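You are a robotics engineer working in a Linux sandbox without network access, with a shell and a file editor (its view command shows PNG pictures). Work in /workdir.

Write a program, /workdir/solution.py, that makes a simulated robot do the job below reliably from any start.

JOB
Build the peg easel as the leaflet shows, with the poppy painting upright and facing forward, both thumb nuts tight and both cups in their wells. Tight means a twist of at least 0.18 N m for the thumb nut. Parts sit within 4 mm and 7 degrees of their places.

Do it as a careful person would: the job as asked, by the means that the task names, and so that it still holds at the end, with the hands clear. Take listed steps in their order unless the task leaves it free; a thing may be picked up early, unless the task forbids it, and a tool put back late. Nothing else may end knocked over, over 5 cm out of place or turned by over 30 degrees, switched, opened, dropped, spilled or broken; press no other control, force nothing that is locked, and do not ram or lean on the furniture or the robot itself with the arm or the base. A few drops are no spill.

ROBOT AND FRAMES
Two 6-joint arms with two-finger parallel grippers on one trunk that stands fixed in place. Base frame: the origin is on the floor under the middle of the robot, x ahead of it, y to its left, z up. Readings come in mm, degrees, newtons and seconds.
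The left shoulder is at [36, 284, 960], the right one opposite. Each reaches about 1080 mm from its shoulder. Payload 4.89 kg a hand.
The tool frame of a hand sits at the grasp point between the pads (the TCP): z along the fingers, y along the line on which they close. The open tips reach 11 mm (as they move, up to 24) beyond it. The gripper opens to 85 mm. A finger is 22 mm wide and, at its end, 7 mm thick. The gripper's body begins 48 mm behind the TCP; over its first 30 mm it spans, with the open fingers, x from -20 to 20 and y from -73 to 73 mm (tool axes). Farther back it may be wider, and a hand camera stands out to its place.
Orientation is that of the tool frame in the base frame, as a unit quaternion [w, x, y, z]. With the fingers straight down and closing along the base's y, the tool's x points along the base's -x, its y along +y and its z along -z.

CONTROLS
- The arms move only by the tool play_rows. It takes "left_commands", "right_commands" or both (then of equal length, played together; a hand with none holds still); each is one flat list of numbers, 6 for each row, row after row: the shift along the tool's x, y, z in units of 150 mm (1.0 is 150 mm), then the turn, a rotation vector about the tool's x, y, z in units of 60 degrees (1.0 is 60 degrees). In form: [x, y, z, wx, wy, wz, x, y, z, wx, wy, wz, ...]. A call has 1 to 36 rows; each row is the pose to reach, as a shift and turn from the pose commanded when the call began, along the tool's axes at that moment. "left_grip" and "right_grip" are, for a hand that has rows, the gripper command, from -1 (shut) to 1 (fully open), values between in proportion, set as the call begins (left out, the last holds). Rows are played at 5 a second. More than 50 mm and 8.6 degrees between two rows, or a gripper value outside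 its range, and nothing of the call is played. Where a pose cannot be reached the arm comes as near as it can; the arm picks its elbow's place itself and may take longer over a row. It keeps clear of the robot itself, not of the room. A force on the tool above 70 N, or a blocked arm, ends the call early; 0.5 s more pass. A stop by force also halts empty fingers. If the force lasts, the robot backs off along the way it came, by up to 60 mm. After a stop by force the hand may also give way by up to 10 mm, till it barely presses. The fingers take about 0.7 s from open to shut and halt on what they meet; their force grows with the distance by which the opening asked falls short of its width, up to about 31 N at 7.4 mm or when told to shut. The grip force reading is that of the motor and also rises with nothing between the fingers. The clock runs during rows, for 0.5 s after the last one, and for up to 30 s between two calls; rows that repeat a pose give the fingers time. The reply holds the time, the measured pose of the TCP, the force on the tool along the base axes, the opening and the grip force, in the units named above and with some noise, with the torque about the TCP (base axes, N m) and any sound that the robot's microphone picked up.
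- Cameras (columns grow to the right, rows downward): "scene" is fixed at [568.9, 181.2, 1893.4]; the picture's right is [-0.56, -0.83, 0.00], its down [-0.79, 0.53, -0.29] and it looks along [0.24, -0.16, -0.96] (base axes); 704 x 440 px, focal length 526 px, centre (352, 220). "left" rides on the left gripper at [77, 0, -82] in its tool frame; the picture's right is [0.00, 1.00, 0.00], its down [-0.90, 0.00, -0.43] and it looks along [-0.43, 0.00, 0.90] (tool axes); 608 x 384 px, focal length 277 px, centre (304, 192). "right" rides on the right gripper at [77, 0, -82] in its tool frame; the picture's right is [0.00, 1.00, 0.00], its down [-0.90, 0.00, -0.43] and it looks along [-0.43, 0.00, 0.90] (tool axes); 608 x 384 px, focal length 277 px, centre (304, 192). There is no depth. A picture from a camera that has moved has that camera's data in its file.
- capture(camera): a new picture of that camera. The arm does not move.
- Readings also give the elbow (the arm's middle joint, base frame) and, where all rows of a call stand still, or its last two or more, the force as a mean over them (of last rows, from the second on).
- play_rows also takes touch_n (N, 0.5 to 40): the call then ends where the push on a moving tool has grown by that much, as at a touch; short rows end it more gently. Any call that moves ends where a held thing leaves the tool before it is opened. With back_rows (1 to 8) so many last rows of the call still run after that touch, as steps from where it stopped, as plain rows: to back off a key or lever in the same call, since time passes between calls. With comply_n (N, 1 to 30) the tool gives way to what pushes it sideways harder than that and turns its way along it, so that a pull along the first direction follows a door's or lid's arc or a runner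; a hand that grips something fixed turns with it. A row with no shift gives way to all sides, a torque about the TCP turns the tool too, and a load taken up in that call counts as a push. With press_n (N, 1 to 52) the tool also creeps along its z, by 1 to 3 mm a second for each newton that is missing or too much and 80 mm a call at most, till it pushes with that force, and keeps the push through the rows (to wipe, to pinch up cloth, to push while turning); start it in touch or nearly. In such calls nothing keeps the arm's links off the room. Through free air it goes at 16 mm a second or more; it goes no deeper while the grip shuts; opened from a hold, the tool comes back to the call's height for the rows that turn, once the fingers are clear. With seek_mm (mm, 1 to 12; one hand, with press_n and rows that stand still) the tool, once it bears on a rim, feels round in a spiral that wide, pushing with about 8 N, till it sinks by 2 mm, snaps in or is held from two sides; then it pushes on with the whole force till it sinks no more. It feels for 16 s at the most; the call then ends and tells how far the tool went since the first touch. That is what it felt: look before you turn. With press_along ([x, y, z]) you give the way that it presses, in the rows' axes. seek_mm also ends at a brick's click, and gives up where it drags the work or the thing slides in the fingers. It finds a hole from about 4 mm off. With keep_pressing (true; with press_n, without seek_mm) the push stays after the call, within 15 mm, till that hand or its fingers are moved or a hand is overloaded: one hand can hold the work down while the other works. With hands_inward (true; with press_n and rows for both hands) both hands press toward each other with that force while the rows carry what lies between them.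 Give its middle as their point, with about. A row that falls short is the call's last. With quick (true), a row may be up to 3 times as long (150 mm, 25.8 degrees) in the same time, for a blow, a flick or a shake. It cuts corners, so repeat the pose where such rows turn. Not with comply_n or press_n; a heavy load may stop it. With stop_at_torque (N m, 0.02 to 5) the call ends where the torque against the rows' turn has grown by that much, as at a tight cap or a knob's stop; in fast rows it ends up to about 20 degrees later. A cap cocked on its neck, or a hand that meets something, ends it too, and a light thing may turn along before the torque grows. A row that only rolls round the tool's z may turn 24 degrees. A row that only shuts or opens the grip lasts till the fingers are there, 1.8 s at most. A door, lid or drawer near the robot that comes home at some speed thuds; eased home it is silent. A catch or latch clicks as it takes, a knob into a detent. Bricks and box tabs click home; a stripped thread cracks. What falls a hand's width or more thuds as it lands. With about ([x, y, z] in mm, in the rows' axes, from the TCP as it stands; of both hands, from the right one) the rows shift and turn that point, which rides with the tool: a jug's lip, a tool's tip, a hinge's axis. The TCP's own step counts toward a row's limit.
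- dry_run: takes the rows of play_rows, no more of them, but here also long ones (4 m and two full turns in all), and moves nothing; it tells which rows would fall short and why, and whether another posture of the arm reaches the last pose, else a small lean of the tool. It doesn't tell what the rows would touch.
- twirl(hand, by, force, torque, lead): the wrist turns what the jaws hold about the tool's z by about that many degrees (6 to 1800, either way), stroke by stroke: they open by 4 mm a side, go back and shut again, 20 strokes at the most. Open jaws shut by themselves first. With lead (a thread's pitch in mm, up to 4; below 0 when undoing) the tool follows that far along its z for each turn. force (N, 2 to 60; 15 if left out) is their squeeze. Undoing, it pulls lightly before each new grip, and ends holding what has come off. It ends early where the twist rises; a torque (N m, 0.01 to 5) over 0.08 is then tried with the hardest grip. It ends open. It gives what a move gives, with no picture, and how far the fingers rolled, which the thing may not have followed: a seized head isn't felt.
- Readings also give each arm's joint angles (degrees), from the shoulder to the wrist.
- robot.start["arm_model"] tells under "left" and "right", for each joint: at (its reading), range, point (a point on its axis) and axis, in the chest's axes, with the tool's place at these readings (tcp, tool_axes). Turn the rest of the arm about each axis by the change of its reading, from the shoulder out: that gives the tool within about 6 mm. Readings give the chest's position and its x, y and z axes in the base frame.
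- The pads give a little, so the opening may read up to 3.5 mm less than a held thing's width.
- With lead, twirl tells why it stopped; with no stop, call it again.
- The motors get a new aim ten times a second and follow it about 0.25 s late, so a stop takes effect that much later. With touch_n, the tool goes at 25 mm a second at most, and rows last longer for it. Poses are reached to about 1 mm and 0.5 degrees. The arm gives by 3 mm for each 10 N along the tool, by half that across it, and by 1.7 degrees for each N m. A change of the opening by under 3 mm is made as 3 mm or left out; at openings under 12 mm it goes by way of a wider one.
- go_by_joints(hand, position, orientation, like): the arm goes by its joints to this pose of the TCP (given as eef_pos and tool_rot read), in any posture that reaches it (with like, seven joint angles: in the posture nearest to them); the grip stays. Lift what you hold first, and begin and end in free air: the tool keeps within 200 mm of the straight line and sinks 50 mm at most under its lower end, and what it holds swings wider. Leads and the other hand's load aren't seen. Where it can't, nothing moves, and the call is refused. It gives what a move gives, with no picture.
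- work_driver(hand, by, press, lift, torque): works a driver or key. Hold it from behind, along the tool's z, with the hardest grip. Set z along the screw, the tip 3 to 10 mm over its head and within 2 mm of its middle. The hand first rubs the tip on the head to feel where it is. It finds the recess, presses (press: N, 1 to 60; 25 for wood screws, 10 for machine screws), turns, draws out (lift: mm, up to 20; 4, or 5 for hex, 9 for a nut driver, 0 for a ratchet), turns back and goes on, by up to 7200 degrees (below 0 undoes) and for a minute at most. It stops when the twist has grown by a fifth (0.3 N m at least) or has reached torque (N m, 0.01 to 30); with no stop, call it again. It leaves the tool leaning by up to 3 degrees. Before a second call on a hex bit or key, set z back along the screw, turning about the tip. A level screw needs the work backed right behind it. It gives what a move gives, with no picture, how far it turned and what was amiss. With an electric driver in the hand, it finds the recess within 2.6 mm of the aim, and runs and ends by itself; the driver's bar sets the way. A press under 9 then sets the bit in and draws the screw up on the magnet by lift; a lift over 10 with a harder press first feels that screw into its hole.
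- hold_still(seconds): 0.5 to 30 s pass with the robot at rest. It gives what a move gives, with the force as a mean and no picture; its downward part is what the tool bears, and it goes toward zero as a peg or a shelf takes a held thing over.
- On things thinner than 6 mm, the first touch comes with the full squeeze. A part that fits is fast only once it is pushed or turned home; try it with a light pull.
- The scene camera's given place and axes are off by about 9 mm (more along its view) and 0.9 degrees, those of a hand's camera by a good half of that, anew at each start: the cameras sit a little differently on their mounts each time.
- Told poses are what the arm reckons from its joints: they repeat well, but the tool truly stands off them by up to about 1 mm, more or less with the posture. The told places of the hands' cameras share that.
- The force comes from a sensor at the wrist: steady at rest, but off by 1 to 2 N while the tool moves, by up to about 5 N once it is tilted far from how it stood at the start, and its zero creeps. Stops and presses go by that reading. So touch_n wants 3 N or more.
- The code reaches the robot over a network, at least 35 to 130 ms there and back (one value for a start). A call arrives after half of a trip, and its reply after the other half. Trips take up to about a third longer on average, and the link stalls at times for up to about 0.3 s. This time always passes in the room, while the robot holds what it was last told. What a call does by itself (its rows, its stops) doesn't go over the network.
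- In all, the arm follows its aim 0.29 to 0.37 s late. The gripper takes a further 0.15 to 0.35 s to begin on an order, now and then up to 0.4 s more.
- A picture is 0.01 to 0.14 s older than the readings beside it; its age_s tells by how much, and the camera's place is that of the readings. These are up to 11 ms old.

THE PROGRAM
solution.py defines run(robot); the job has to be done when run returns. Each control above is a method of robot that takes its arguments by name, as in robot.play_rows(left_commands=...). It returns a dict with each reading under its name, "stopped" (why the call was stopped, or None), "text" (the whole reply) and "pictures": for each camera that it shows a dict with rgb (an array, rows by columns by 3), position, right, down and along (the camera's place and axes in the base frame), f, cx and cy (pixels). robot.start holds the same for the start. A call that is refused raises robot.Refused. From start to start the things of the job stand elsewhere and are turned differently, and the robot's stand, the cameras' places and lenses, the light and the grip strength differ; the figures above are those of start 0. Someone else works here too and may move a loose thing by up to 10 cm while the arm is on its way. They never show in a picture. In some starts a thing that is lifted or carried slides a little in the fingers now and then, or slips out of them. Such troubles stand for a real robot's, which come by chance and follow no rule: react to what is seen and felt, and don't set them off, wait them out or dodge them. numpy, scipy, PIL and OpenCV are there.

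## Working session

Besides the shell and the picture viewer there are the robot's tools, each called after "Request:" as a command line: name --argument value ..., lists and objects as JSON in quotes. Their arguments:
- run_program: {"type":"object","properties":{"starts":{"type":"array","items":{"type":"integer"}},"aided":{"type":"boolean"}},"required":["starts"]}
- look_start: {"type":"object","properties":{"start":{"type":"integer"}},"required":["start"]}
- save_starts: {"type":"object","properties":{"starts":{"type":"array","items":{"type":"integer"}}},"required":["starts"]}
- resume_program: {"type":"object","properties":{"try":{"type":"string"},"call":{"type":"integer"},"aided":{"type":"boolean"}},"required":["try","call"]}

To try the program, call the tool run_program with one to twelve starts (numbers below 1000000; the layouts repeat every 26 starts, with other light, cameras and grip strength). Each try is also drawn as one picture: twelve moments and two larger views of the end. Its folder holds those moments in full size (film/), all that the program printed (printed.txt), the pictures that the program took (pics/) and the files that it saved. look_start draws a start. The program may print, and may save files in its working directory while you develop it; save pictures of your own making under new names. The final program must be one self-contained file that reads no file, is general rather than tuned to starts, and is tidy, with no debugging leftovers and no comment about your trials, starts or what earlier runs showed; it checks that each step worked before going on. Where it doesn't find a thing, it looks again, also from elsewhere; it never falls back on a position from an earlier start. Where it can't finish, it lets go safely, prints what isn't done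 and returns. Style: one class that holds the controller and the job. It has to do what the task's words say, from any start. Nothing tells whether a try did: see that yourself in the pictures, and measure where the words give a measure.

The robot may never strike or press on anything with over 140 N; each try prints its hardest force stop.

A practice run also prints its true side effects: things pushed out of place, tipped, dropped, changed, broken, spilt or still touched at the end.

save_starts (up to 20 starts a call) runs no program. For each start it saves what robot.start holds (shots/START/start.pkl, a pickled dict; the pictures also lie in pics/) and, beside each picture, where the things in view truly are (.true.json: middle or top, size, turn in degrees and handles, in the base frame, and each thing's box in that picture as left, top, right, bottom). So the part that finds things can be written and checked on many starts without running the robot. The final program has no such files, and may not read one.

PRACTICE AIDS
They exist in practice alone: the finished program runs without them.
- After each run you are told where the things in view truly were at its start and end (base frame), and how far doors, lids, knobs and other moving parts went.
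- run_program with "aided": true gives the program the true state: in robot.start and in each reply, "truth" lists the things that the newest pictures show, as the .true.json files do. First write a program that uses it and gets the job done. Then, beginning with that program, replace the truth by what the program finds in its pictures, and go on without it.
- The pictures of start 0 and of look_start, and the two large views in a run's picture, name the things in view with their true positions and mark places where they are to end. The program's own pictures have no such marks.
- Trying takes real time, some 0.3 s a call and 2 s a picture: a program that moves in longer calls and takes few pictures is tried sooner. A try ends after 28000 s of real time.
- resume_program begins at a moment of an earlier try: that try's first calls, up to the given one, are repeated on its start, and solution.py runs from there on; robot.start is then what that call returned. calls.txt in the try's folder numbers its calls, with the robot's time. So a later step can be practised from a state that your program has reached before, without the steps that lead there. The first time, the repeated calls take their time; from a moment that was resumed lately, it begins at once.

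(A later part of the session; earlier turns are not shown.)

```bash
cd /workdir; cat src/75_mount.py src/80_job.py
```

```text
    # ------------------------------------------------------------ mounting

    def fit_easel(self, pictures, part=None):
        """Fits the base, its uprights and a held or just mounted part to pictures; the first one sets the frame."""
        base = self.base
        base.pose = frame(np.r_[base.pose[:2, 3], self.table.height], UP, base.pose[:3, 1] * [1, 1, 0])
        unknowns = [self.freedom(base, [3, 3, 0.7, 0.2, 0.2, 1.5])]
        for picture in pictures:
            picture.error = EYE
        unknowns += [self.unknown(vars(p), "error", [1.2, 1.2, 1.2, 0.15, 0.15, 0.15]) for p in pictures[1:]]
        for upright in self.all_of(UPRIGHT):
            if upright.seat is not None and upright is not part:
                upright.seat = upright.meant
                unknowns.append(self.freedom(upright, [0.1, 0.1, 0.4, 0.3, 0.4, 0.3],
                                             upright.seat @ shift(z=SOCKET_DEPTH / 2)))
        if part:
            unknowns.append(self.freedom(part, [2, 0.4, 2, 0.7, 3, 0.7] if part.seat is None else [1, 1, 3, 1, 1, 1]))
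        self.fit(pictures, unknowns, (5, 3, 2, 1.5, 1.2))

    def observe(self, side, earlier=(), afresh=True):
        """Looks with both hands at the easel and at the part in the hand of side."""
        self.check_hold(side)
        thing = self.held[side]
        pictures = [self.capture(side), self.capture(OTHER[side])]
        if self.in_sight(pictures[1], self.cloud(thing), thing).mean() < 0.05:
            pictures.pop()
        pictures += earlier
        if afresh:
            self.fit_easel(pictures)
            if self.agreement(pictures, self.base)[0] < 0.55:
                self.fit(pictures, [self.freedom(self.base, [8, 8, 0.1, 0.1, 0.1, 4])], (4, 3, 2), slack=14)
            self.fit_grip(side, pictures)
        self.fit_easel(pictures, thing)
        share, points = self.agreement(pictures, self.base)
        if points > 40 and share < 0.55:
            raise Setback("the easel is not where it was")
        return pictures

    def watch(self, side, task, earlier=()):
        """Brings the free hand's camera to where it sees a held part meet its place; tells whether it could."""
        thing, other = self.held[side], OTHER[side]
        height = min(task.tight + 4, self.height_left(side, task))
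        coming = [self.approach(task, task.twin, thing.grip, h) for h in (height, max(height - 25, 0))]
        points = np.vstack([carry(coming[0] @ thing.grip, ring(15, 8)[0] + mouth - depth * UP)
                            for mouth in task.mouths for depth in task.depths])
        eyes = [carry(self.aim[side], LENS[:3, 3])] + [picture.told[:3, 3] for picture in earlier]
        thing.pose = coming[0] @ thing.grip
        pose = self.vantage(other, points, 160 + 30 * len(task.mouths), task.slants, eyes, coming=coming)
        thing.pose = self.aim[side] @ thing.grip
        if pose is not None:
            self.travel(other, pose, gap=85)
        return pose is not None

    def way(self, task):
        return self.base.pose[:3, :3] @ task.way

    def offsets(self, task, pose):
        """How far a part at pose is from its seat along its way, and how its mouths stand off that way."""
        off = carry(pose, task.mouths) - carry(self.base.pose @ self.seat_of(task, task.twin), task.mouths)
        heights = -off @ self.way(task)
        return heights.mean(), off + np.outer(heights, self.way(task))

    def height_left(self, side, task):
        return self.offsets(task, self.aim[side] @ self.held[side].grip)[0]

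    def run_up(self, side, task, height):
        """The joints lag a little behind their aims, so a part always arrives the way that it is to go on."""
        poses = [self.approach(task, task.twin, self.held[side].grip, height + h) for h in (8, 8, 6, 4, 2, 0)]
        self.line(side, poses[0], step=10)
        self.play(side, poses)

    def align(self, side, task):
        """Lines a held part up just short of where it fits tightly, by what the cameras show of both."""
        thing = self.held[side]
        self.watch(side, task)
        earlier = self.observe(side)[1:]
        for attempt in range(1, 6):
            self.run_up(side, task, task.tight + 4)
            if attempt == 1 and not self.watch(side, task, earlier):
                earlier = []
            self.observe(side, earlier, afresh=attempt == 1)
            misses = self.offsets(task, thing.pose)[1]
            miss = max(length(misses.mean(0)), 0.5 * length(misses).max())
            turned = apart(self.base.pose @ self.seat_of(task, task.twin), thing.pose)[1]
            if miss < task.play + 0.1 * attempt and turned < 0.7 + 0.1 * attempt:
                break

    def advance(self, side, task, height, force, step=3):
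        """Moves a held part on along its way till it is height mm short of its seat or meets this force."""
        thing, free = self.held[side], self.force(side)
        aside = self.offsets(task, self.aim[side] @ thing.grip)[1].mean(0)
        goal = shift(*aside) @ self.approach(task, task.twin, thing.grip, height)
        if not self.line(side, goal, step=step, touch_n=force):
            self.ease(side, free)
        self.check_hold(side)

    def press(self, side, task, force, **options):
        along, free = self.aim[side][:3, :3].T @ self.way(task), self.force(side)
        self.play(side, [self.aim[side]] * 4, press_n=force, press_along=along.tolist(), **options)
        self.ease(side, free)
        self.check_hold(side)

    def withdraw(self, side, task):
        """Draws a held part off the easel, the way it came."""
        height, misses = self.offsets(task, self.aim[side] @ self.held[side].grip)
        if height < task.entry + 12 and length(misses).max() < 30:
            self.line(side, shift(*self.way(task) * (height - task.entry - 14)) @ self.aim[side], step=6)

    def enter(self, side, task, feel):
        """Gets a lined-up part past its mouth, pressing it on or feeling round if it catches; tells whether it is in."""
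        inside = task.tight - 3.5
        self.advance(side, task, inside - 3, 5, step=1.5)
        self.observe(side)
        if self.height_left(side, task) > inside and task.model is not PEG:
            self.press(side, task, 8, **({"seek_mm": 3} if feel else {}))
            self.observe(side)
        return self.height_left(side, task) < inside

    def slide_home(self, side, task):
        """Moves a part that is past its mouth on to its seat."""
        thing = self.held[side]
        short = self.stop_short(task, thing.grip, thing.width)
        for attempt in range(4):
            if task.model is PEG:
                self.advance(side, task, short or -1, 4)
                self.observe(side)
            else:
                self.advance(side, task, short - 3, 6 + 5 * attempt)
            if self.height_left(side, task) < short + 2:
                return
            if task.model is not PEG:
                self.press(side, task, 9 + 4 * attempt, comply_n=2)
                self.observe(side)
                if self.height_left(side, task) < short + 2:
                    return

    def tighten(self, side, task):
        """Runs a nut down its stud till the twist rises to the torque wanted, twice in a row."""
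        self.make_way(side, [self.aim[side] @ turn("z", roll) for roll in range(0, 360, 30)])
        self.release(side, task, 0.0)
        stops, rolled = 0, 0.0
        while stops < 2 and rolled < 360 * (THREAD_LENGTH + 2) / THREAD_PITCH:
            reply = self.call("twirl", hand=side, by=360 if stops else 1080, force=15, torque=NUT_TORQUE, lead=THREAD_PITCH)
            self.aim[side] = self.tool(side)
            turned = reply["fingers rolled"]
            stops = stops + 1 if "twist" in (reply["stopped"] or "") and (turned < 45 or not stops) else 0
            rolled += max(turned, 100)
        task.fast = stops == 2

    def release(self, side, task, height):
        """Books the part in a hand as mounted, height mm short of its seat."""
        thing, self.held[side] = self.held[side], None
        thing.meant, thing.seat = task.seat @ task.twin, self.seat_of(task, task.twin, height)
        task.part = thing

    def bring(self, task):
        """Fetches a part, unless a hand holds it already, and carries it to its place; gives the hand."""
        side = next((s for s in SIDES if self.held[s]), None) or self.fetch(task)
        thing = self.held[side]
        cost, twin = self.seat_option(side, thing, task, thing.grip, thing.width)
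        if cost == np.inf:
            raise Setback(f"the {thing.model.name} sits badly in the fingers")
        task.twin = twin
        self.travel(side, self.approach(task, twin, thing.grip, task.entry + 20))
        self.measure_grip(side)
        return side

    def take_hold_again(self, task, pictures):
        """Grasps a part that sits on the easel but is not home; gives the hand."""
        thing, plans = task.part, []
        for side, grasp in product(SIDES, thing.model.grasps):
            grip = inverse(grasp.pose)
            cost, twin = self.seat_option(side, thing, task, grip, grasp.width)
            if cost < np.inf:
                plans.append(Record(cost=cost + grasp.cost + self.stop_short(task, grip, grasp.width), side=side, twin=twin,
                                    grasp=grasp, opening=grasp.width + 10, pose=self.where(thing) @ inverse(task.twin) @ twin))
        if not plans:
            raise Setback(f"no grasp can reach the {thing.model.name} on the easel")
        plan = min(plans, key=lambda option: option.cost)
        thing.seat, task.twin = thing.seat @ inverse(task.twin) @ plan.twin, plan.twin
        thing.meant = task.seat @ plan.twin
        self.grasp(thing, plan, pictures)
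        task.part = None
        self.watch(plan.side, task)
        self.observe(plan.side)
        return plan.side

    def push_home(self, task):
        """Pushes a peg that sits in its hole the rest of the way, with the tips of the shut fingers."""
        thing = task.part
        grips = [inverse(pinch([0, 0, PEG_HEAD], tilt, 0)[0].pose) for tilt in (0, 15)]
        plans = [(*self.seat_option(side, thing, task, grip, 0), side, grip) for side in SIDES for grip in grips]
        cost, twin, side, grip = min(plans, key=lambda plan: plan[0])
        if cost == np.inf:
            raise Setback("no hand can reach the peg on the easel")
        before = self.approach(task, twin, grip, task.entry + 15)
        self.travel(side, before, gap=0)
        self.line(side, self.approach(task, twin, grip, -1), step=4, touch_n=4)
        self.line(side, before, step=12)
        thing.seat = self.seat_of(task, task.twin)

    def fit_seat(self, task, pictures):
        """Fits how a part sits on the easel, trying all heights at which it may have stuck; tells its likeness."""
        thing, tries = task.part, []
        self.fit_easel(pictures, thing)
        for height in [None, 0, 4, 8, 13, task.tight, task.entry]:
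            if height is not None:
                thing.seat = self.seat_of(task, task.twin, height)
                self.fit(pictures, [self.freedom(thing, [2, 2, 3, 2, 2, 2])], (4, 3, 2, 1.5), slack=5)
            tries.append((self.likeness(pictures, thing), len(tries), thing.seat))
        likeness, _, thing.seat = max(tries)
        if thing.model.round:
            thing.seat = frame(thing.seat[:3, 3], thing.seat[:3, 2], thing.meant[:3, 1])
        return likeness

    def examine(self, task):
        """Looks at a part that was left on the easel and fits how it sits; gives the pictures, or None if it is gone."""
        thing, pictures = task.part, []
        pose, start = self.where(thing), thing.seat
        points = carry(pose, thing.model.cloud[::2])
        points = points[self.room_for_eyes(points, thing)]
        for side in sorted(SIDES, key=lambda s: -SIDES[s] * (pose[1, 3] - self.base.pose[1, 3] + 1)):
            pictures += self.look_at(side, points, 180 + 0.7 * thing.model.radius, 2, (35, 55, 70), thing)
            if pictures and self.fit_seat(task, pictures) > 0.85 * thing.model.enough:
                if self.agreement(pictures, self.base)[0] > 0.55:
                    return pictures
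            thing.seat = start
        return None

    def room_for_eyes(self, points, thing):
        """Which points of a mounted part lie outside the other parts."""
        return np.min([distances(points, self.where(t) @ place, half, is_rod) for t in self.family(self.base)
                       if t is not thing for place, half, is_rod in t.model.solids], axis=0) > 0.5

    def is_home(self, task):
        thing = task.part
        height, misses = self.offsets(task, self.where(thing))
        leaning = angle(thing.seat[:3, 2], thing.meant[:3, 2])
        return abs(height) < 2.4 and length(misses).max() < 2.6 and leaning < 6 and (task.fast or task.model is not NUT)

    def install(self, task):
        """Mounts one part and makes sure that it sits."""
        for _ in range(5):
            if task.part:
                pictures = self.examine(task)
                if pictures is None:
                    thing, task.part = task.part, None
                    self.lose(thing)
                    raise Setback(f"the {task.model.name} is not on the easel")
                if self.is_home(task):
                    return
                if task.model is PEG:
                    self.push_home(task)
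                    continue
                side = self.take_hold_again(task, pictures)
            else:
                side = self.bring(task)
            thing = self.held[side]
            for attempt in range(4):
                height, misses = self.offsets(task, thing.pose)
                if height < task.tight - 3.5 and length(misses).max() < 2.6:
                    break
                if attempt == 3:
                    raise Setback(f"the {thing.model.name} does not go in")
                self.withdraw(side, task)
                self.align(side, task)
                if self.enter(side, task, feel=attempt > 0):
                    break
            self.slide_home(side, task)
            if task.model is NUT:
                self.tighten(side, task)
            else:
                self.release(side, task, max(self.height_left(side, task), 0))
            self.draw_back(side, thing.width + 10)
        raise Setback(f"the {task.model.name} does not go home")

    # ------------------------------------------------------------ the job

    def task(self, model, seat, entry, tight=None, play=0.4, mouths=((0, 0, 0),), hosts=(), way=-MAST[:3, 2],
             slants=STEEP):
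        """A part's seat on the base and how it gets there.

        The part goes along way; entry and tight tell how far before the seat it first meets the easel and where its
        mouths (points of the part) have to be right within play. hosts are the sides of the uprights that take it.
        """
        return Record(model=model, seat=seat, entry=entry, tight=tight or entry, play=play, hosts=hosts, way=way,
                      mouths=np.array(mouths, float), slants=slants, depths=(2, 16) if slants is LEVEL else (2,),
                      yaw=-90 if model is UPRIGHT or model is PEG else 90, twin=EYE, part=None, fast=False, done=False)

    def leaflet(self):
        """The tasks in the order of the leaflet."""
        feet, both = MAST @ shift(z=-SOCKET_DEPTH), (-1, 1)

        def pair(y, z):
            return [(-60, y, z), (60, y, z)]

        return ([self.task(UPRIGHT, feet @ shift(-60 * sign), SOCKET_DEPTH) for sign in both]
                + [self.task(PEG, feet @ shift(-60 * sign, -8, 56) @ turn("x", 90), 26, mouths=[(0, 0, -26)],
                             hosts=[-sign], way=MAST[:3, 1]) for sign in both]
                + [self.task(LEDGE, feet @ shift(0, -11, 63.5), 206.5, 176.5, 0.5, pair(11, 0), both, slants=LEVEL),
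                   self.task(PAINTING, feet @ shift(0, -17, 83.5), 15, 10, 0.7, pair(0, 0)),
                   self.task(HOLDER, feet @ shift(0, -11, 204.5), 65.5, 26.5, 0.6, pair(11, 9), both, slants=LEVEL),
                   self.task(RAIL, feet @ shift(z=240), 30, 30, 0.6, pair(0, 0), both, slants=LEVEL)]
                + [self.task(NUT, feet @ shift(60 * sign, 0, 256), 14, hosts=[sign], slants=LEVEL) for sign in both]
                + [self.task(CUP, shift(45 * sign, -78.5, 20), 10, way=-UP) for sign in both])

    def stand(self, task):
        """Where the base is worked on: between the boards, near the table's edge and away from the next long part.

        With its front away from the robot, it is turned a little so that the nearer arm gets round to the wells.
        """
        x, y = self.table.near + 118, np.mean([board.pose[1, 3] for board in self.all_of(BOARD)])
        yaw = task.yaw + 1.5 * np.degrees(np.arctan2(y, x)) * (task.yaw > 0)
        aside = 25 * np.sign(y - self.middle(self.all_of(UPRIGHT if task.yaw < 0 else LEDGE)[0])[1])
        points, places = carry(inverse(self.base.pose), self.cloud(self.base)), []
        for ahead, left in product(range(0, 60, 10), range(-40, 41, 4)):
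            pose = shift(x + ahead, y + left, self.table.height) @ turn("z", yaw)
            room = self.room_among(dots(carry(pose, points)), self.family(self.base), 10)
            places.append((2 * ahead + abs(left - aside) - 20 * room, len(places), pose))
        return min(places)[2]

    def let_go(self, task, keep):
        """Frees the hands, unless keep lets one hold on to its part."""
        for side in SIDES:
            thing, self.aim[side] = self.held[side], self.tool(side)
            if not thing:
                continue
            if thing is self.base:
                flat = frame(np.r_[thing.pose[:2, 3], self.table.height], UP, thing.pose[:3, 1] * [1, 1, 0])
                if self.still_holds(side):
                    self.set_down(side, flat)
                else:
                    self.draw_back(side, thing.width + 12)
                thing.pose = flat
            elif self.still_holds(side):
                self.withdraw(side, task)
                if not keep:
                    self.put_away(side)
            else:
                height, misses = self.offsets(task, thing.pose)
                if height < task.entry + 30 and length(misses).max() < 8:
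                    self.release(side, task, 0.0)
                else:
                    self.lose(thing)
                self.draw_back(side, thing.width + 12)

    def recover(self, task, keep):
        """After a setback: frees the hands and looks where things are."""
        self.let_go(task, keep)
        for side in SIDES:
            if not self.held[side]:
                self.park(side)
        self.inspect(self.base, self.free_hand(self.base))
        while self.lost:
            self.find_again(self.lost[-1])
            self.lost.pop()

    def review(self):
        """Looks the easel over, and takes up again the tasks whose parts are no longer in place."""
        tasks = [task for task in self.tasks if task.done]
        if not tasks:
            return
        points = self.cloud(self.base)[::6]
        pictures = [picture for side in SIDES for picture in self.look_at(side, points, 340, 1, (35, 50))]
        self.fit_easel(pictures)
        for task in tasks:
            thing = task.part
            shown = max([self.in_sight(p, carry(self.where(thing), thing.model.cloud), thing).mean() for p in pictures] + [0])
            if shown > 0.5 and self.likeness(pictures, thing) < 0.6 * thing.model.enough:
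                task.done = bool(self.examine(task)) and self.is_home(task)

    def do(self, task):
        """Sets the base right for a task and mounts its part, unless an earlier task turns out to need doing again."""
        if self.site is None or apart(self.base.pose, self.site)[0] > 35 or task.yaw != self.yaw:
            self.set_base(task)
        if self.next_task() is task:
            self.install(task)
            task.done = True

    def set_base(self, task):
        self.let_go(task, keep=False)
        self.move_base(self.stand(task))
        self.site, self.yaw = self.base.pose, task.yaw
        self.review()

    def next_task(self):
        """The first task that is open, unless other kinds of parts have been built over its place."""
        tasks = self.tasks[[task.done for task in self.tasks].index(False):] if self.undone() else []
        return tasks[0] if tasks and all(t.model is tasks[0].model for t in tasks if t.done) else None

    def undone(self):
        return [task.model.name for task in self.tasks if not task.done]

    def persist(self, step, task):
        """Does a step, and does it again after each setback."""
        for attempt in range(8):
            try:
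                self.doubt = min(max(attempt - 1, 0), 3)
                if attempt:
                    self.recover(task, keep=attempt % 2)
                return step(task)
            except Setback as setback:
                print(f"Setback: {setback}.")
        raise Setback("too many setbacks")

    def build(self):
        self.take_stock()
        for _ in range(2 * len(self.tasks)):
            task = self.next_task()
            if task is None:
                break
            self.persist(self.do, task)
            if not self.undone():
                self.persist(lambda _: self.review(), task)

    def run(self):
        for step in (self.build, lambda: self.let_go(self.next_task(), keep=False), *(lambda s=s: self.park(s) for s in SIDES)):
            try:
                step()
            except Setback as setback:
                print(f"Cannot go on: {setback}.")
        print("Not done: " + ", ".join(self.undone()) if self.undone() else "The easel is built.")


def run(robot):
    EaselBuilder(robot).run()
```

```bash
cd /workdir; cat src/60_plan.py src/70_hand.py
```

```text
    # ------------------------------------------------------------ choosing grasps

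    def strain(self, side, poses, gap, without=(), brush=0.0):
        """The cost of the tool passing through poses: low with room and reach to spare, infinite without.

        After setbacks the costs are shaken, so that another way gets its turn.
        """
        joints, spare = self.solve_joints(side, poses)
        if spare.min() < 3 or np.abs(np.diff(joints, axis=0)).max() > 60:
            return np.inf
        least = 40.0
        for pose in poses:
            balls = self.body(side, pose, gap)
            balls[:, 3] += 4 * (balls[:, 3] > 12)
            least = min(least, self.room(balls, without, ground=6) + brush)
            if least < 1.2:
                return np.inf
        roll = np.abs(joints[:, 5]).max()
        return 8 / least + 20 / (spare.min() + 5) + roll / 400 + max(roll - 155, 0) / 8 + self.doubt * self.random.random()

    def pick_options(self, side, thing, pose):
        """For each grasp that can take the thing at pose: its cost, the thing's pose as a twin, and the opening."""
        options, family = {}, self.family(thing)
        for index, grasp in enumerate(thing.model.grasps):
            tools = [(pose @ twin, pose @ twin @ grasp.pose) for twin in thing.model.twins]
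            tools = [pair for pair in tools if pair[1][2, 2] < -0.5 and abs(pair[1][2, 1]) < 0.8]
            for place, tool in tools:
                path = [tool, tool @ shift(z=-20), tool @ shift(z=-60), shift(z=40) @ tool]
                for margin, brush, extra in ((14, 0, 0), (7, 0, 1), (6, 2.5, 6)):
                    cost = extra + 2 * (1 + tool[2, 2]) + 2 * abs(tool[2, 1]) + grasp.cost
                    if cost < options.get(index, [np.inf])[0]:
                        cost += self.strain(side, path, grasp.width + margin, family[:1], brush)
                        if cost < options.get(index, [np.inf])[0]:
                            options[index] = (cost, place, grasp.width + margin)
        return options

    def seat_of(self, task, twin, height=0.0):
        """A part's pose on the base, height mm short of its seat, as the uprights that take it really stand."""
        pose = shift(*-height * task.way) @ task.seat @ twin
        hosts = [t for t in self.all_of(UPRIGHT) if t.seat is not None and np.sign(t.seat[0, 3]) in task.hosts]
        if not hosts:
            return pose
        top = UPRIGHT.cloud[UPRIGHT.cloud[:, 2] > 170]
        meant, real = (np.vstack([carry(getattr(t, key), top) for t in hosts]) for key in ("meant", "seat"))
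        rotation = Rotation.align_vectors(real - real.mean(0), meant - meant.mean(0))[0]
        return shift(*real.mean(0)) @ spin(rotation.as_rotvec(degrees=True)) @ shift(*-meant.mean(0)) @ pose

    def approach(self, task, twin, grip, height):
        """The tool pose that holds a part height mm short of its seat."""
        return self.base.pose @ self.seat_of(task, twin, height) @ inverse(grip)

    def stop_short(self, task, grip, width):
        """How far from its seat a part comes to a stop: a nut at its thread, a peg where the fingertips would touch."""
        if task.model is not PEG:
            return THREAD_LENGTH * (task.model is NUT)
        corners = carry(inverse(grip), [[x, 0, tip(width)] for x in (-11, 11)])
        return max(0.0, 2 - corners[:, 2].min())

    def seat_option(self, side, thing, task, grip, width):
        """The cost of mounting a part that is held with this grip, and the twin of its seat that is easiest."""
        short = self.stop_short(task, grip, width)
        heights = np.linspace(short * (task.model is PEG), task.entry + 25, 3 + int(task.entry / 40))
        best = (np.inf, None)
        if short > 13 or task.model is NUT and angle(grip[:3, 2], -UP) > 8:
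            return best
        for twin in task.model.twins:
            path = [self.approach(task, twin, grip, height) for height in heights]
            if path[0][2, 2] < 0.1:
                cost = self.strain(side, [path[0] @ shift(z=-45)] + path, width + 10, [thing])
                best = min(best, (cost, twin), key=lambda option: option[0])
        return best

    def seat_costs(self, thing, task):
        return {side: [self.seat_option(side, thing, task, inverse(grasp.pose), grasp.width)[0]
                       for grasp in thing.model.grasps] for side in SIDES}

    def choose(self, thing, pose, follow_costs):
        """The cheapest way to take a thing at pose, given what each grasp costs afterwards; None if there is none."""
        plans = [Record(cost=cost + follow_costs[side][index], side=side, grasp=thing.model.grasps[index], pose=place,
                        opening=opening)
                 for side in SIDES if min(follow_costs[side]) < np.inf
                 for index, (cost, place, opening) in self.pick_options(side, thing, pose).items()]
        return min((plan for plan in plans if plan.cost < np.inf), key=lambda plan: plan.cost, default=None)

    def free_places(self, thing, rest, toward):
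        """Poses in which a thing would rest clear of everything else; roomy ones with y near toward come first."""
        model, places, boards = thing.model, [], self.all_of(BOARD)
        window = (self.table.near + 50, -495), (self.table.near + 300, 500)
        for (x, y), yaw in product(np.dstack(self.grid(window, 45)).reshape(-1, 2),
                                   range(0, 360, 360 if model.round and abs(rest[2, 2]) > 0.99 else 45)):
            pose = shift(x, y, self.table.height) @ turn("z", yaw) @ rest
            points = carry(pose, model.cloud[::2])
            over = np.min([np.max(np.abs(carry(inverse(b.pose), points)[:, :2]) - [150, 130], axis=1) for b in boards], 0)
            if points[:, 0].min() > self.table.near + 25 and (over.min() > 6 or over.max() < -12):
                lift = BOARD_THICKNESS * (over.max() < 0)
                room = self.room_among(dots(points + lift * UP), [thing] + boards, 40)
                if room > 12:
                    remote = abs(x - self.table.near - 110) + 0.6 * abs(y - toward)
                    places.append((remote / 10 - room, len(places), shift(z=lift) @ pose))
        return [place[2] for place in sorted(places)]

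    def choose_detour(self, thing, seat_costs):
        """A way to take a thing and a place to lay it that lead on to a grasp that can mount it; None if there is none."""
        model = thing.model
        now = {side: self.pick_options(side, thing, thing.pose) for side in SIDES}
        useful = {(side, k) for side in SIDES for k, cost in enumerate(seat_costs[side]) if cost < np.inf}
        stops = [Record(place=place, options=None) for rest in model.lays for toward in (thing.pose[1, 3], 0)
                 for place in self.free_places(thing, rest, toward)[:24]]
        for _ in range(3 * any(now.values())):
            further = set()
            for stop in stops:
                stop.options = stop.options or {side: self.pick_options(side, thing, stop.place) for side in SIDES}
                grasps = {(side, k) for side in SIDES for k in stop.options[side]}
                if grasps & useful:
                    further |= grasps
                    shared = [(now[side][k][0] + stop.options[side][k][0], side, k) for side, k in grasps if k in now[side]]
                    if shared:
                        cost, side, k = min(shared)
                        return Record(cost=cost, side=side, grasp=model.grasps[k], pose=now[side][k][1],
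                                      opening=now[side][k][2], place=stop.options[side][k][1])
            useful |= further
        return None

    def choose_carry(self, goal):
        """A hand, a grasp and a low way by which the base gets to goal; None if there is none."""
        base, plans = self.base, []
        family = self.family(base)
        points = carry(inverse(base.pose), self.cloud(base))
        rotation = untwist(inverse(base.pose) @ goal)[5]
        ways = []
        for yaw in (rotation, rotation - 360 * np.sign(rotation))[:1 + (abs(rotation) > 150)]:
            for lift, early in product((14, 28, 48), (1, 0.5, 2)):
                steps = np.linspace(0, 1, 6 + int(abs(yaw) / 8))
                way = [shift(*(goal - base.pose)[:3, 3] * t ** early + lift * UP) @ base.pose @ turn("z", yaw * t)
                       for t in steps]
                if min(self.room(dots(carry(pose, points)), family) for pose in way) > 6:
                    ways.append(way + [goal])
                    break
        for side, way in product(SIDES, ways):
            for index, (cost, _, opening) in self.pick_options(side, base, base.pose).items():
                grasp = BASE.grasps[index]
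                path = [pose @ grasp.pose for pose in way] + [goal @ grasp.pose @ shift(z=-60)]
                start, base.pose = base.pose, goal
                cost += self.strain(side, path[-3:], opening, family[:1])
                base.pose = start
                cost += self.strain(side, path, opening, family)
                plans.append(Record(cost=cost, side=side, grasp=grasp, pose=base.pose, opening=opening, way=way))
        return min((plan for plan in plans if plan.cost < np.inf), key=lambda plan: plan.cost, default=None)

    # ------------------------------------------------------------ taking and setting down

    def still_holds(self, side):
        thing = self.held[side]
        return bool(thing) and max(thing.width - 6, 1) < self.gap(side) < thing.width + 4

    def check_hold(self, side):
        if not self.still_holds(side):
            raise Setback(f"the {self.held[side].model.name} has left the fingers")

    def fit_grip(self, side, pictures):
        """Fits how a thing sits in the fingers. The hand's own picture, the first, hardly tells its depth."""
        thing = self.held[side]
        start, tries = thing.grip, []
        centre = np.array([0, 0, 12])
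        ray = frame(centre, centre - LENS[:3, 3], [0, 1, 0])
        depths = (0, 3, -3, 6, -6) if len(pictures) > 1 else (0,)
        for attempt in range(len(depths) + 12):
            if attempt < len(depths):
                slide = shift(z=depths[attempt])
            elif max(tries)[0] < thing.model.enough:
                slide = twist(self.random.normal(size=6) * [4, 0, 3 * (len(pictures) > 1), 0, 8, 0])
            else:
                break
            thing.grip = ray @ slide @ inverse(ray) @ start
            depth = 2 if len(pictures) > 1 or not thing.model.round else 0.15
            unknown = self.freedom(thing, [3, 0.4, depth, 0.7, 5 if depth > 1 else 1.5, 0.7], ray)
            self.fit(pictures, [unknown], (5, 3, 2, 1.5), slack=8 * (len(pictures) == 1))
            tries.append((self.likeness(pictures, thing), attempt, thing.grip))
        likeness, _, thing.grip = max(tries)
        thing.pose = self.aim[side] @ thing.grip
        return likeness

    def measure_grip(self, side):
        self.check_hold(side)
        return self.fit_grip(side, [self.capture(side)])

    def grasp(self, thing, plan, pictures):
        """Closes the fingers on a loose thing, after a last look that it is still there."""
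        side, grasp = plan.side, plan.grasp
        thing.pose = plan.pose
        if self.arm_room(side, [plan.pose @ grasp.pose]) < 90:
            self.park_other(side)
        self.travel(side, plan.pose @ grasp.pose @ shift(z=-60), gap=plan.opening)
        picture = self.capture(side)
        self.settle(pictures + [picture], thing)
        if self.likeness([picture], thing) < 0.6 * thing.model.enough:
            raise Setback(f"the {thing.model.name} is no longer where it was")
        tool = self.where(thing) @ grasp.pose
        self.line(side, tool @ shift(z=-26))
        if self.line(side, tool, step=5, touch_n=6) and apart(self.tool(side), tool)[0] > 2.5:
            self.line(side, tool @ shift(z=-60))
            raise Setback(f"the fingers met something on their way to the {thing.model.name}")
        self.set_gap(side, 0)
        thing.grip, thing.width, self.held[side] = inverse(grasp.pose), grasp.width, thing
        if not self.still_holds(side):
            self.draw_back(side, plan.opening)
            raise Setback(f"the fingers missed the {thing.model.name}")
        thing.pose, thing.seat = self.aim[side] @ thing.grip, None

    def take(self, thing, plan, pictures):
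        self.grasp(thing, plan, pictures)
        self.line(plan.side, shift(z=40) @ self.aim[plan.side], step=12)
        self.measure_grip(plan.side)

    def draw_back(self, side, opening):
        """Opens the fingers and draws them back."""
        self.held[side] = None
        if self.gap(side) < opening - 3:
            self.play(side, [self.aim[side]] * 5, min(opening, 85))
        if apart(self.tool(side), self.aim[side])[0] > 1.5:
            self.aim[side] = self.tool(side)
        for back in (50, 30):
            if self.solve_joints(side, self.aim[side] @ shift(z=-back))[1] > 0:
                self.line(side, self.aim[side] @ shift(z=-back), step=12)
                break

    def set_down(self, side, place):
        """Lowers what a hand holds onto place till it touches, and lets go."""
        thing = self.held[side]
        self.line(side, shift(z=6) @ place @ inverse(thing.grip), step=12)
        self.line(side, shift(z=-3) @ place @ inverse(thing.grip), step=2, touch_n=4)
        self.draw_back(side, thing.width + 12)
        thing.pose = place

    def move_base(self, goal):
        """Lifts the base a little and carries it to goal."""
        base = self.base
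        for _ in range(5):
            pictures = self.inspect(base, self.free_hand(base))
            distance, turned = apart(base.pose, goal)
            if distance < 10 and turned < 4:
                return
            plan = self.choose_carry(goal)
            if plan is None:
                raise Setback("the base cannot be carried to its place")
            self.park_other(plan.side)
            self.grasp(base, plan, pictures)
            for pose in plan.way[:1]:
                self.line(plan.side, pose @ plan.grasp.pose, step=8)
            if self.play(plan.side, [pose @ plan.grasp.pose for pose in plan.way[1:-1]]):
                raise Setback("the base was stopped on its way")
            self.set_down(plan.side, goal)
        raise Setback("the base does not stay at its place")

    def lay_down(self, side, place):
        thing = self.held[side]
        self.travel(side, shift(z=40) @ place @ inverse(thing.grip))
        self.measure_grip(side)
        self.set_down(side, place)

    def put_away(self, side):
        """Lays what a hand holds at a free place: as it lies best, or else as it hangs."""
        thing = self.held[side]
        model = thing.model
        for rest in (model.rests[0], resting(DOWN @ thing.grip, model.cloud, model.middle)):
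            places = self.free_places(thing, rest, thing.pose[1, 3])[:100]
            for place, twin in product(places, model.twins[::3] if model.round else model.twins):
                tool = place @ twin @ inverse(thing.grip)
                path = [tool, tool @ shift(z=-50), shift(z=40) @ tool]
                if tool[2, 2] < -0.5 and self.strain(side, path, thing.width + 12, [thing]) < np.inf:
                    return self.lay_down(side, place @ twin)
        raise Setback(f"there is no place to lay the {model.name}")

    def fetch(self, task):
        """Takes a part for task in a grasp that can mount it, laying it down anew first if need be; gives the hand."""
        for _ in range(6):
            things = [t for t in self.loose() if t.model is task.model]
            costs = self.seat_costs(things[0], task)
            plans = [self.choose(t, t.pose, costs) for t in things]
            thing, plan = min(zip(things, plans), key=lambda pair: pair[1].cost if pair[1] else np.inf)
            pictures = self.inspect(thing, plan.side if plan else self.free_hand(thing))
            costs = self.seat_costs(thing, task)
            plan = self.choose(thing, thing.pose, costs)
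            if plan:
                self.take(thing, plan, pictures)
                return plan.side
            plan = self.choose_detour(thing, costs)
            if plan is None:
                raise Setback(f"no grasp can take the {thing.model.name}")
            self.take(thing, plan, pictures)
            self.lay_down(plan.side, plan.place)
        raise Setback(f"the {task.model.name} cannot be brought into a fit grasp")
```

```bash
cd /workdir; cat src/30_see.py src/50_look.py
```

```text
    # ------------------------------------------------------------ pictures and edge fitting

    def capture(self, side):
        """A picture of a hand's camera; the hand's aim is set to where the camera's place says it is."""
        shot = self.call("capture", camera=side)["pictures"][side]
        told, other = frame(shot["position"], shot["along"], shot["down"]), OTHER[side]
        self.aim[side] = told @ inverse(LENS)
        return Record(side=side, rgb=np.asarray(shot["rgb"]), f=shot["f"], gap=self.gap(side), layers={},
                      centre=np.array([shot["cx"], shot["cy"]]) - 0.5, told=told, error=EYE, tools=dict(self.aim),
                      other=self.body(other, self.aim[other], self.gap(other)))

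    def lens(self, picture):
        return picture.told @ self.mount[picture.side] @ picture.error

    def layer(self, picture, name):
        """A picture prepared for one purpose: edges of some colour, or the mask of the fingers."""
        if name not in picture.layers:
            if name == "fingers":
                mask = finger_mask(picture.gap, LENS @ self.mount[picture.side], picture)
                image = cv2.dilate(mask, np.ones((7, 7), np.uint8))
            else:
                image = cv2.GaussianBlur(np.float32(picture.rgb), (0, 0), 0.7)
                r, g, b = cv2.split(image + 4)
                if name == "red":
                    image = np.clip(13 * (r - 2 * g + b) / (r + g + b) - 0.75, 0, 1)
                elif name == "brass":
                    glare = (g > 0.955 * r) & (r > 0.93 * g) & (g > 190) & (b < 0.9 * g)
                    image = np.maximum(np.clip(10 * (g - b) / (g + b) - 2.2, 0, 1) * (r > 0.9 * g), glare)
                elif name in ("wood", "board"):
                    image = r + g - 1.6 * b
                elif name == "metal":
                    image = np.maximum(b - cv2.GaussianBlur(b, (0, 0), 1.6), 0)
                elif name == "canvas":
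                    image = b
            picture.layers[name] = image
        return picture.layers[name]

    def pose_in(self, picture, thing):
        for side, held in self.held.items():
            if held is thing:
                return picture.tools[side] @ thing.grip
        return self.where(thing)

    def unblocked(self, eye, points, balls, poses):
        """Which points can be seen from eye past an arm's balls and past things, given as pairs of model and pose."""
        rays = points - eye
        balls = balls[(balls[:, 3] > 3) & (length(balls[:, :3] - eye) - balls[:, 3] < length(rays).max(initial=0))]
        along = np.clip(rays @ (balls[:, :3] - eye).T / (rays ** 2).sum(1)[:, None], 0, 1)
        free = (length(eye + along[..., None] * rays[:, None] - balls[:, :3]) > balls[:, 3] + 1).all(1)
        for model, pose in poses:
            middle = carry(pose, model.middle) - eye
            along = np.clip(rays @ middle / (rays ** 2).sum(1), 0, 1)
            if model is not BOARD and (length(along[:, None] * rays - middle) < model.radius).any():
                for place, half, is_rod in model.solids:
                    free &= ~hidden(points, eye, pose @ place, half, is_rod)
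        return free

    def in_sight(self, picture, points, without=None, border=4):
        """Which points the picture shows, hidden neither by an arm nor by a thing other than without."""
        lens = self.lens(picture)
        pixels, depth = project(picture, lens, points)
        size = np.array(picture.rgb.shape[1::-1])
        seen = (depth > 25) & (depth < 650) & ((pixels > border) & (pixels < size - 1 - border)).all(-1)
        u, v = np.int32(np.clip(pixels, 0, size - 1) + 0.5).T
        seen &= self.layer(picture, "fingers")[v, u] == 0
        if seen.any():
            poses = [(t.model, self.pose_in(picture, t)) for t in self.things if t is not without]
            seen[seen] = self.unblocked(lens[:3, 3], points[seen], picture.other, poses)
        return seen

    def match(self, picture, thing, reach, slack=0):
        """The edges of the picture within reach pixels of a thing's outline, shifted as a whole by up to slack."""
        pose, lens, model = self.pose_in(picture, thing), self.lens(picture), thing.model
        points, tangents, out, kinds = outline(model, carry(inverse(pose), lens[:3, 3]), picture.f)
        world = carry(pose, points)
        seen = self.in_sight(picture, world, thing)
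        if seen.sum() < 5:
            return None
        points, world, kinds = points[seen], world[seen], kinds[seen]
        pixels = project(picture, lens, world)[0]
        along = unit(project(picture, lens, carry(pose, points + tangents[seen]))[0] - pixels)
        normals = along[:, ::-1] * [1, -1]
        outward = project(picture, lens, carry(pose, points + out[seen]))[0] - pixels
        normals *= np.where((outward * normals).sum(1) < 0, -1, 1)[:, None]
        steps = np.arange(-reach - slack - 2, reach + slack + 2.1, 0.5)
        spots = pixels[:, None] + steps[:, None] * normals[:, None]

        def slope(name):
            profile = sum(sample(self.layer(picture, name), spots + k * along[:, None]) for k in (-0.8, 0.8))
            return (profile[:, :-2] - profile[:, 2:]) / 2

        colours = slope("colours")
        strength = length(colours)
        if model.colour == "wood":
            strength *= np.where((colours @ [1, 1, -1.6] < 0) & (kinds[:, None] > 0), 0.4, 1)
        elif model.colour in ("red", "brass"):
            tinted = np.clip(cv2.blur(slope(model.colour), (7, 1)) * 8, 0.3, 2)
            strength *= np.choose(kinds[:, None], [1, tinted, colours.sum(2) > 0])
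        elif model.colour == "metal":
            strength = np.where(kinds[:, None] == 2, 2 * sample(self.layer(picture, "metal"), spots)[:, 1:-1], strength)
        steps, rows = steps[1:-1], np.arange(len(points))
        centres = np.zeros(len(points))
        if slack:
            shifts = np.indices((2 * slack + 1,) * 2).reshape(2, -1).T - slack
            shifts = shifts[length(shifts) <= slack]
            soft = cv2.blur(np.float32(strength / (strength + 20)), (5, 1))
            votes = soft[rows, np.int32(np.round((shifts @ normals.T - steps[0]) * 2))].mean(1)
            centres = normals @ shifts[np.argmax(votes * (1 - 0.1 * length(shifts) / slack))]
        inner = strength[:, 1:-1]
        peaks = (inner >= strength[:, :-2]) & (inner > strength[:, 2:])
        best = 1 + np.argmax(peaks * inner * np.exp(-((steps[1:-1] - centres[:, None]) / reach) ** 2), axis=1)
        before, top, after = (strength[rows, best + k] for k in (-1, 0, 1))
        offsets = steps[best] + np.clip(0.25 * (after - before) / np.maximum(2 * top - before - after, 1e-3), -1, 1)
        found = peaks[rows, best - 1] & (top > 6) & (np.abs(offsets - centres) < reach + 0.5)
        return Record(picture=picture, thing=thing, points=points, normals=normals, offsets=offsets, kinds=kinds,
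                      pixels=pixels + offsets[:, None] * normals, weights=found * np.minimum(top / 18, 1),
                      raised=world[:, 2] > self.table.height + BOARD_THICKNESS + 3)

    def unknown(self, owner, key, spread, pivot=EYE):
        """An unknown of a fit: the pose owner[key] may be off by about spread (mm, degrees) in the axes of pivot."""
        return Record(owner=owner, key=key, spread=np.array(spread, float), pivot=pivot, start=owner[key],
                      x=np.zeros(6), thing=None)

    def freedom(self, thing, spread, pivot=None):
        """The unknown for a thing's grip, seat or pose, as it is held, mounted or loose."""
        if any(thing is held for held in self.held.values()):
            key, middle = "grip", shift(z=12)
        elif thing.seat is not None:
            key, middle = "seat", thing.seat
        else:
            key, middle = "pose", shift(*carry(thing.pose, thing.model.middle))
        unknown = self.unknown(vars(thing), key, spread, middle if pivot is None else pivot)
        unknown.thing = thing
        return unknown

    def residuals(self, match, unknowns):
        """Pixel errors of matched edges and their slopes over the unknowns."""
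        picture, thing = match.picture, match.thing
        pose, lens = self.pose_in(picture, thing), self.lens(picture)
        world = carry(pose, match.points)
        pixels, depth = project(picture, lens, world)
        errors = ((pixels - match.pixels) * match.normals).sum(1)
        inward = -((pixels - picture.centre) * match.normals).sum(1)
        push = np.c_[match.normals * picture.f, inward] / depth[:, None] @ lens[:3, :3].T
        slopes = np.zeros((len(errors), 6 * len(unknowns)))
        for k, unknown in enumerate(unknowns):
            if unknown.owner is vars(picture) or unknown.key == picture.side:
                sign, pivot = -1, lens
            elif unknown.thing is thing:
                sign, pivot = 1, pose @ inverse(getattr(thing, unknown.key)) @ unknown.pivot @ shift(*unknown.x[:3])
            elif unknown.thing is not None and unknown.thing.model is BASE and thing.seat is not None:
                sign, pivot = 1, unknown.pivot @ shift(*unknown.x[:3])
            else:
                continue
            lever = np.radians(np.cross(world - pivot[:3, 3], push))
            slopes[:, 6 * k:6 * k + 6] = sign * np.c_[push @ pivot[:3, :3], lever @ pivot[:3, :3]]
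        return errors, slopes

    def fit(self, pictures, unknowns, reaches=(5, 3, 2, 1.5), slack=0, also=()):
        """Adjusts the unknowns till the outlines of their things (and of also) lie on the pictures' edges."""
        things = [u.thing for u in unknowns if u.thing] + list(also)
        prior = np.concatenate([0.5 / u.spread for u in unknowns]) ** 2
        for stage, reach in enumerate(reaches):
            matches = [self.match(p, t, reach, 0 if stage else slack) for p in pictures for t in things]
            matches = [m for m in matches if m]
            if not matches:
                break
            trust = np.concatenate([m.weights for m in matches])
            for scale in (2 + slack * (not stage), 0.6, 0.35, 0.35):
                errors, slopes = (np.concatenate(p) for p in zip(*(self.residuals(m, unknowns) for m in matches)))
                weighted = slopes.T * trust / (1 + (errors / (scale * reach)) ** 2) ** 2
                x = np.concatenate([u.x for u in unknowns])
                x -= np.linalg.solve(weighted @ slopes + np.diag(prior), weighted @ errors + prior * x)
                for unknown, part in zip(unknowns, x.reshape(-1, 6)):
                    unknown.x = part
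                    step = unknown.pivot @ twist(part) @ inverse(unknown.pivot)
                    unknown.owner[unknown.key] = step @ unknown.start if unknown.thing else unknown.start @ step
        for side, thing in self.held.items():
            if thing:
                thing.pose = self.aim[side] @ thing.grip

    def agreement(self, pictures, thing, tolerance=1.0):
        """The share of a thing's outline that lies on edges of the pictures, and how many points tell."""
        hits, total = 0.0, 0.0
        for match in filter(None, (self.match(picture, thing, 2.5) for picture in pictures)):
            worth = np.choose(match.kinds, [0.1, 0.1, 1.0] if thing.model is CUP else [0.5, 1.0, 2.5])
            worth = worth * np.where(match.raised | (thing.model is BOARD), 1, 0.3)
            hits += (worth * match.weights * np.exp(-(match.offsets / (1.3 * tolerance)) ** 4)).sum()
            total += worth.sum()
        return hits / (total + 3), total


    # ------------------------------------------------------------ looking

    def survey(self, jitter):
        """Pictures of the whole table from both hands."""
        views = [(800, 440, 330, -10, 8), (840, 280, 300, -80, 5), (830, 40, 320, -70, -12),
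                 (810, 60, 320, 0, 0), (820, 90, 290, 100, 8), (800, 300, 320, 70, 12)]
        pictures = []
        for side, sign in SIDES.items():
            if self.held[side]:
                continue
            self.park_other(side)
            for view in views:
                x, y, distance, yaw, pitch = view + jitter * self.random.normal(size=5) * [30, 40, 15, 15, 5]
                pose = turn("z", yaw * sign) @ turn("y", pitch) @ DOWN
                pose = shift(*[x, y * sign, self.table.height] - carry(pose @ LENS, [0, -36, distance + 10])) @ pose
                if self.route(side, pose) is not None:
                    self.travel(side, pose, gap=85)
                    pictures.append(self.capture(side))
        return pictures

    def calibrate(self, pictures, things, reaches, slack=0):
        """Fits how the cameras sit on the hands together with the poses of things."""
        unknowns = [self.unknown(self.mount, side, [5, 5, 6, 0.6, 0.6, 0.6]) for side in SIDES]
        for thing in things:
            flat = thing.model is BASE or thing.model is BOARD
            unknowns.append(self.freedom(thing, [10, 10, 0.05, 0.05, 0.05, 5] if flat else [3, 3, 2, 2, 2, 2]))
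        self.fit(pictures, unknowns, reaches, slack)

    def take_stock(self):
        """Finds the table's edge and every part, looking again from other places for what is missing."""
        window, pictures = ((600, -560), (1060, 600)), []
        for attempt in range(3):
            pictures += self.survey(jitter=attempt > 0)
            for pose in self.outline_guesses(BASE, BASE.rests[0], pictures, window, 3) if not self.base else ():
                base, self.mount = self.new_thing(BASE, pose), {side: EYE for side in SIDES}
                self.calibrate(pictures, [base], (4, 4, 3, 2, 1.5, 1.5), slack=14)
                if self.likeness(pictures, base) > BASE.enough:
                    self.base, self.things = base, [base]
                    break
            for model, count in STOCK if self.base else ():
                if len(self.all_of(model)) < count:
                    rests = model.rests if attempt or model is CUP else model.rests[:1]
                    for likeness, thing in self.search(model, pictures, window, rests, 3 + 2 * count):
                        if likeness > model.enough and len(self.all_of(model)) < count and not self.crowded(thing):
                            self.things.append(thing)
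            missing = [model.name for model, count in STOCK if len(self.all_of(model)) < count]
            if not missing:
                break
        else:
            raise Setback("not found: " + ", ".join(missing))
        self.calibrate(pictures, [t for t in self.things if t.model.colour in ("wood", "board")], (2, 1.5))
        self.things.append(self.new_thing(RACK, self.all_of(PAINTING)[0].pose))
        boards = np.mean([board.pose[0, 3] for board in self.all_of(BOARD)])
        grid = self.grid(((boards - 290, -500), (boards - 165, 500)), 2.0)
        edges = self.slopes_from_above(pictures, "canvas", grid, self.table.height).real.mean(1)
        self.table.near, self.table.far = grid[0][np.argmax(edges), 0], boards + 170

    def vantage(self, side, points, distance, slants, taken=(), without=None, coming=()):
        """A tool pose within easy reach that shows the points well, from another side than the eyes taken.

        It keeps clear of the poses that the other tool is coming to.
        """
        centre, other = points.mean(0), np.vstack([self.other_arm(side, pose) for pose in [None, *coming]])
        balls = self.body(OTHER[side], self.aim[OTHER[side]], self.gap(OTHER[side]))
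        things = [(t.model, self.where(t)) for t in self.things if t is not without]
        rolls = np.array([turn("z", roll) for roll in range(0, 360, 30)])
        poses, costs = [], []
        for slant, azimuth in product({*slants, min(slants) - 15}, range(0, 360, 20)):
            ray = shift(*centre) @ turn("z", azimuth) @ turn("y", 180 - slant)
            alike = sum(max(0, 1 - angle(-ray[:3, 2], before - centre) / 60) for before in taken)
            for scale in (1, 1.25, 1.6):
                hid = 1 - self.unblocked(carry(ray, [0, 0, -scale * distance]), points, balls, things).mean()
                poses += list(ray @ rolls @ shift(0, 0.12 * scale * distance, -scale * distance) @ inverse(LENS))
                costs += [5 * hid + 4 * alike + 3 * (scale - 1) + 0.7 * (slant not in slants)] * len(rolls)
        joints, spare = self.solve_joints(side, poses)
        effort = length((joints - self.solve_joints(side, self.aim[side])[0]) * [1, 1, 0.6, 0.6, 0.6, 0.3])
        order = [k for k in np.argsort(costs + effort / 100) if spare[k] > 10]
        clear = (poses[k] for k in order if self.free_room(side, poses[k], other, 85) > 14)
        return next((pose for pose in islice(clear, 6) if self.route(side, pose) is not None), None)

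    def look_at(self, side, points, distance, count, slants=(20, 35), without=None):
        """Up to count pictures of the points from different sides."""
        pictures = []
        for _ in range(count):
            taken = [picture.told[:3, 3] for picture in pictures]
            pose = self.vantage(side, points, distance, slants, taken, without)
            if pose is None:
                self.park_other(side)
                pose = self.vantage(side, points, distance, slants, taken, without)
            if pose is not None:
                self.travel(side, pose, gap=85)
                pictures.append(self.capture(side))
        return pictures

    def loose(self):
        return [t for t in self.things if t.seat is None and t.model.grasps
                and not any(t is held for held in self.held.values())]

    def is_gone(self, pictures, thing):
        """Whether the pictures show a thing's place well, and the thing is not there."""
        shown = sum(self.in_sight(p, carry(thing.pose, thing.model.cloud), thing).mean() for p in pictures
                    if length(p.told[:3, 3] - self.middle(thing)) < 380)
        if shown < 1.3 or self.likeness(pictures, thing) > 0.8 * thing.model.enough:
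            return False
        before = thing.pose
        if self.settle(pictures, thing, rough=True) > thing.model.enough:
            return False
        thing.pose = before
        return True

    def lose(self, thing):
        """Books a thing as fallen to the table, to be looked for."""
        thing.pose, thing.seat = shift(*self.middle(thing)[:2], self.table.height) @ thing.model.rests[0], None
        self.lost.append(thing)

    def free_hand(self, thing):
        """The empty hand that is nearest to a thing."""
        return max((side for side in SIDES if not self.held[side]), key=lambda s: SIDES[s] * (self.middle(thing)[1] - 1))

    def find_again(self, thing):
        """Looks for a thing that is not where it was: first around that place, then all over the table."""
        model, centre = thing.model, np.r_[self.middle(thing)[:2], self.table.height + 10]
        family = self.family(thing)
        side = self.free_hand(thing)
        around = centre + np.vstack([ring(70, 8)[0], ring(130, 8)[0]])
        pictures = []
        for reach in (150, 1000, 1000):
            if reach < 1000:
                pictures += self.look_at(side, around, 330 if len(family) == 1 else 470, 3, (10, 25), thing)
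            else:
                pictures += self.survey(jitter=len(pictures) > 3)
            window = np.clip([centre[:2] - reach, centre[:2] + reach], [self.table.near, -620], [self.table.far + 90, 620])
            everything, self.things = self.things, [t for t in self.things if not any(t is f for f in family)]
            found = [t for likeness, t in self.search(model, pictures, window, model.rests)
                     if likeness > model.enough and not self.crowded(t)]
            self.things = everything
            if found:
                thing.pose = found[0].pose
                return
        raise Setback(f"the {model.name} cannot be found")

    def inspect(self, thing, side):
        """Measures a loose thing from close by, and follows up whatever is seen to have been moved."""
        model = thing.model
        for _ in range(3):
            pictures = self.look_at(side, carry(thing.pose, model.cloud[::3]), 165 + 0.7 * model.radius,
                                    3 if model.round else 2, without=thing)
            others = [t for t in self.loose() if t is not thing and self.is_gone(pictures, t)]
            best = self.settle(pictures, thing, rough=True)
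            if model.round and best < 0.8:
                window = self.middle(thing)[:2] + [[-30, -30], [30, 30]]
                everything, self.things = self.things, [t for t in self.things if t is not thing]
                for likeness, other in self.search(model, pictures, window, model.rests, 2):
                    if likeness > best and not self.crowded(other):
                        best, thing.pose = likeness, other.pose
                self.things = everything
            for other in others + [thing] * int(best < model.enough):
                self.find_again(other)
            if best >= model.enough and not others:
                return pictures
        raise Setback(f"the {model.name} cannot be made out")
```

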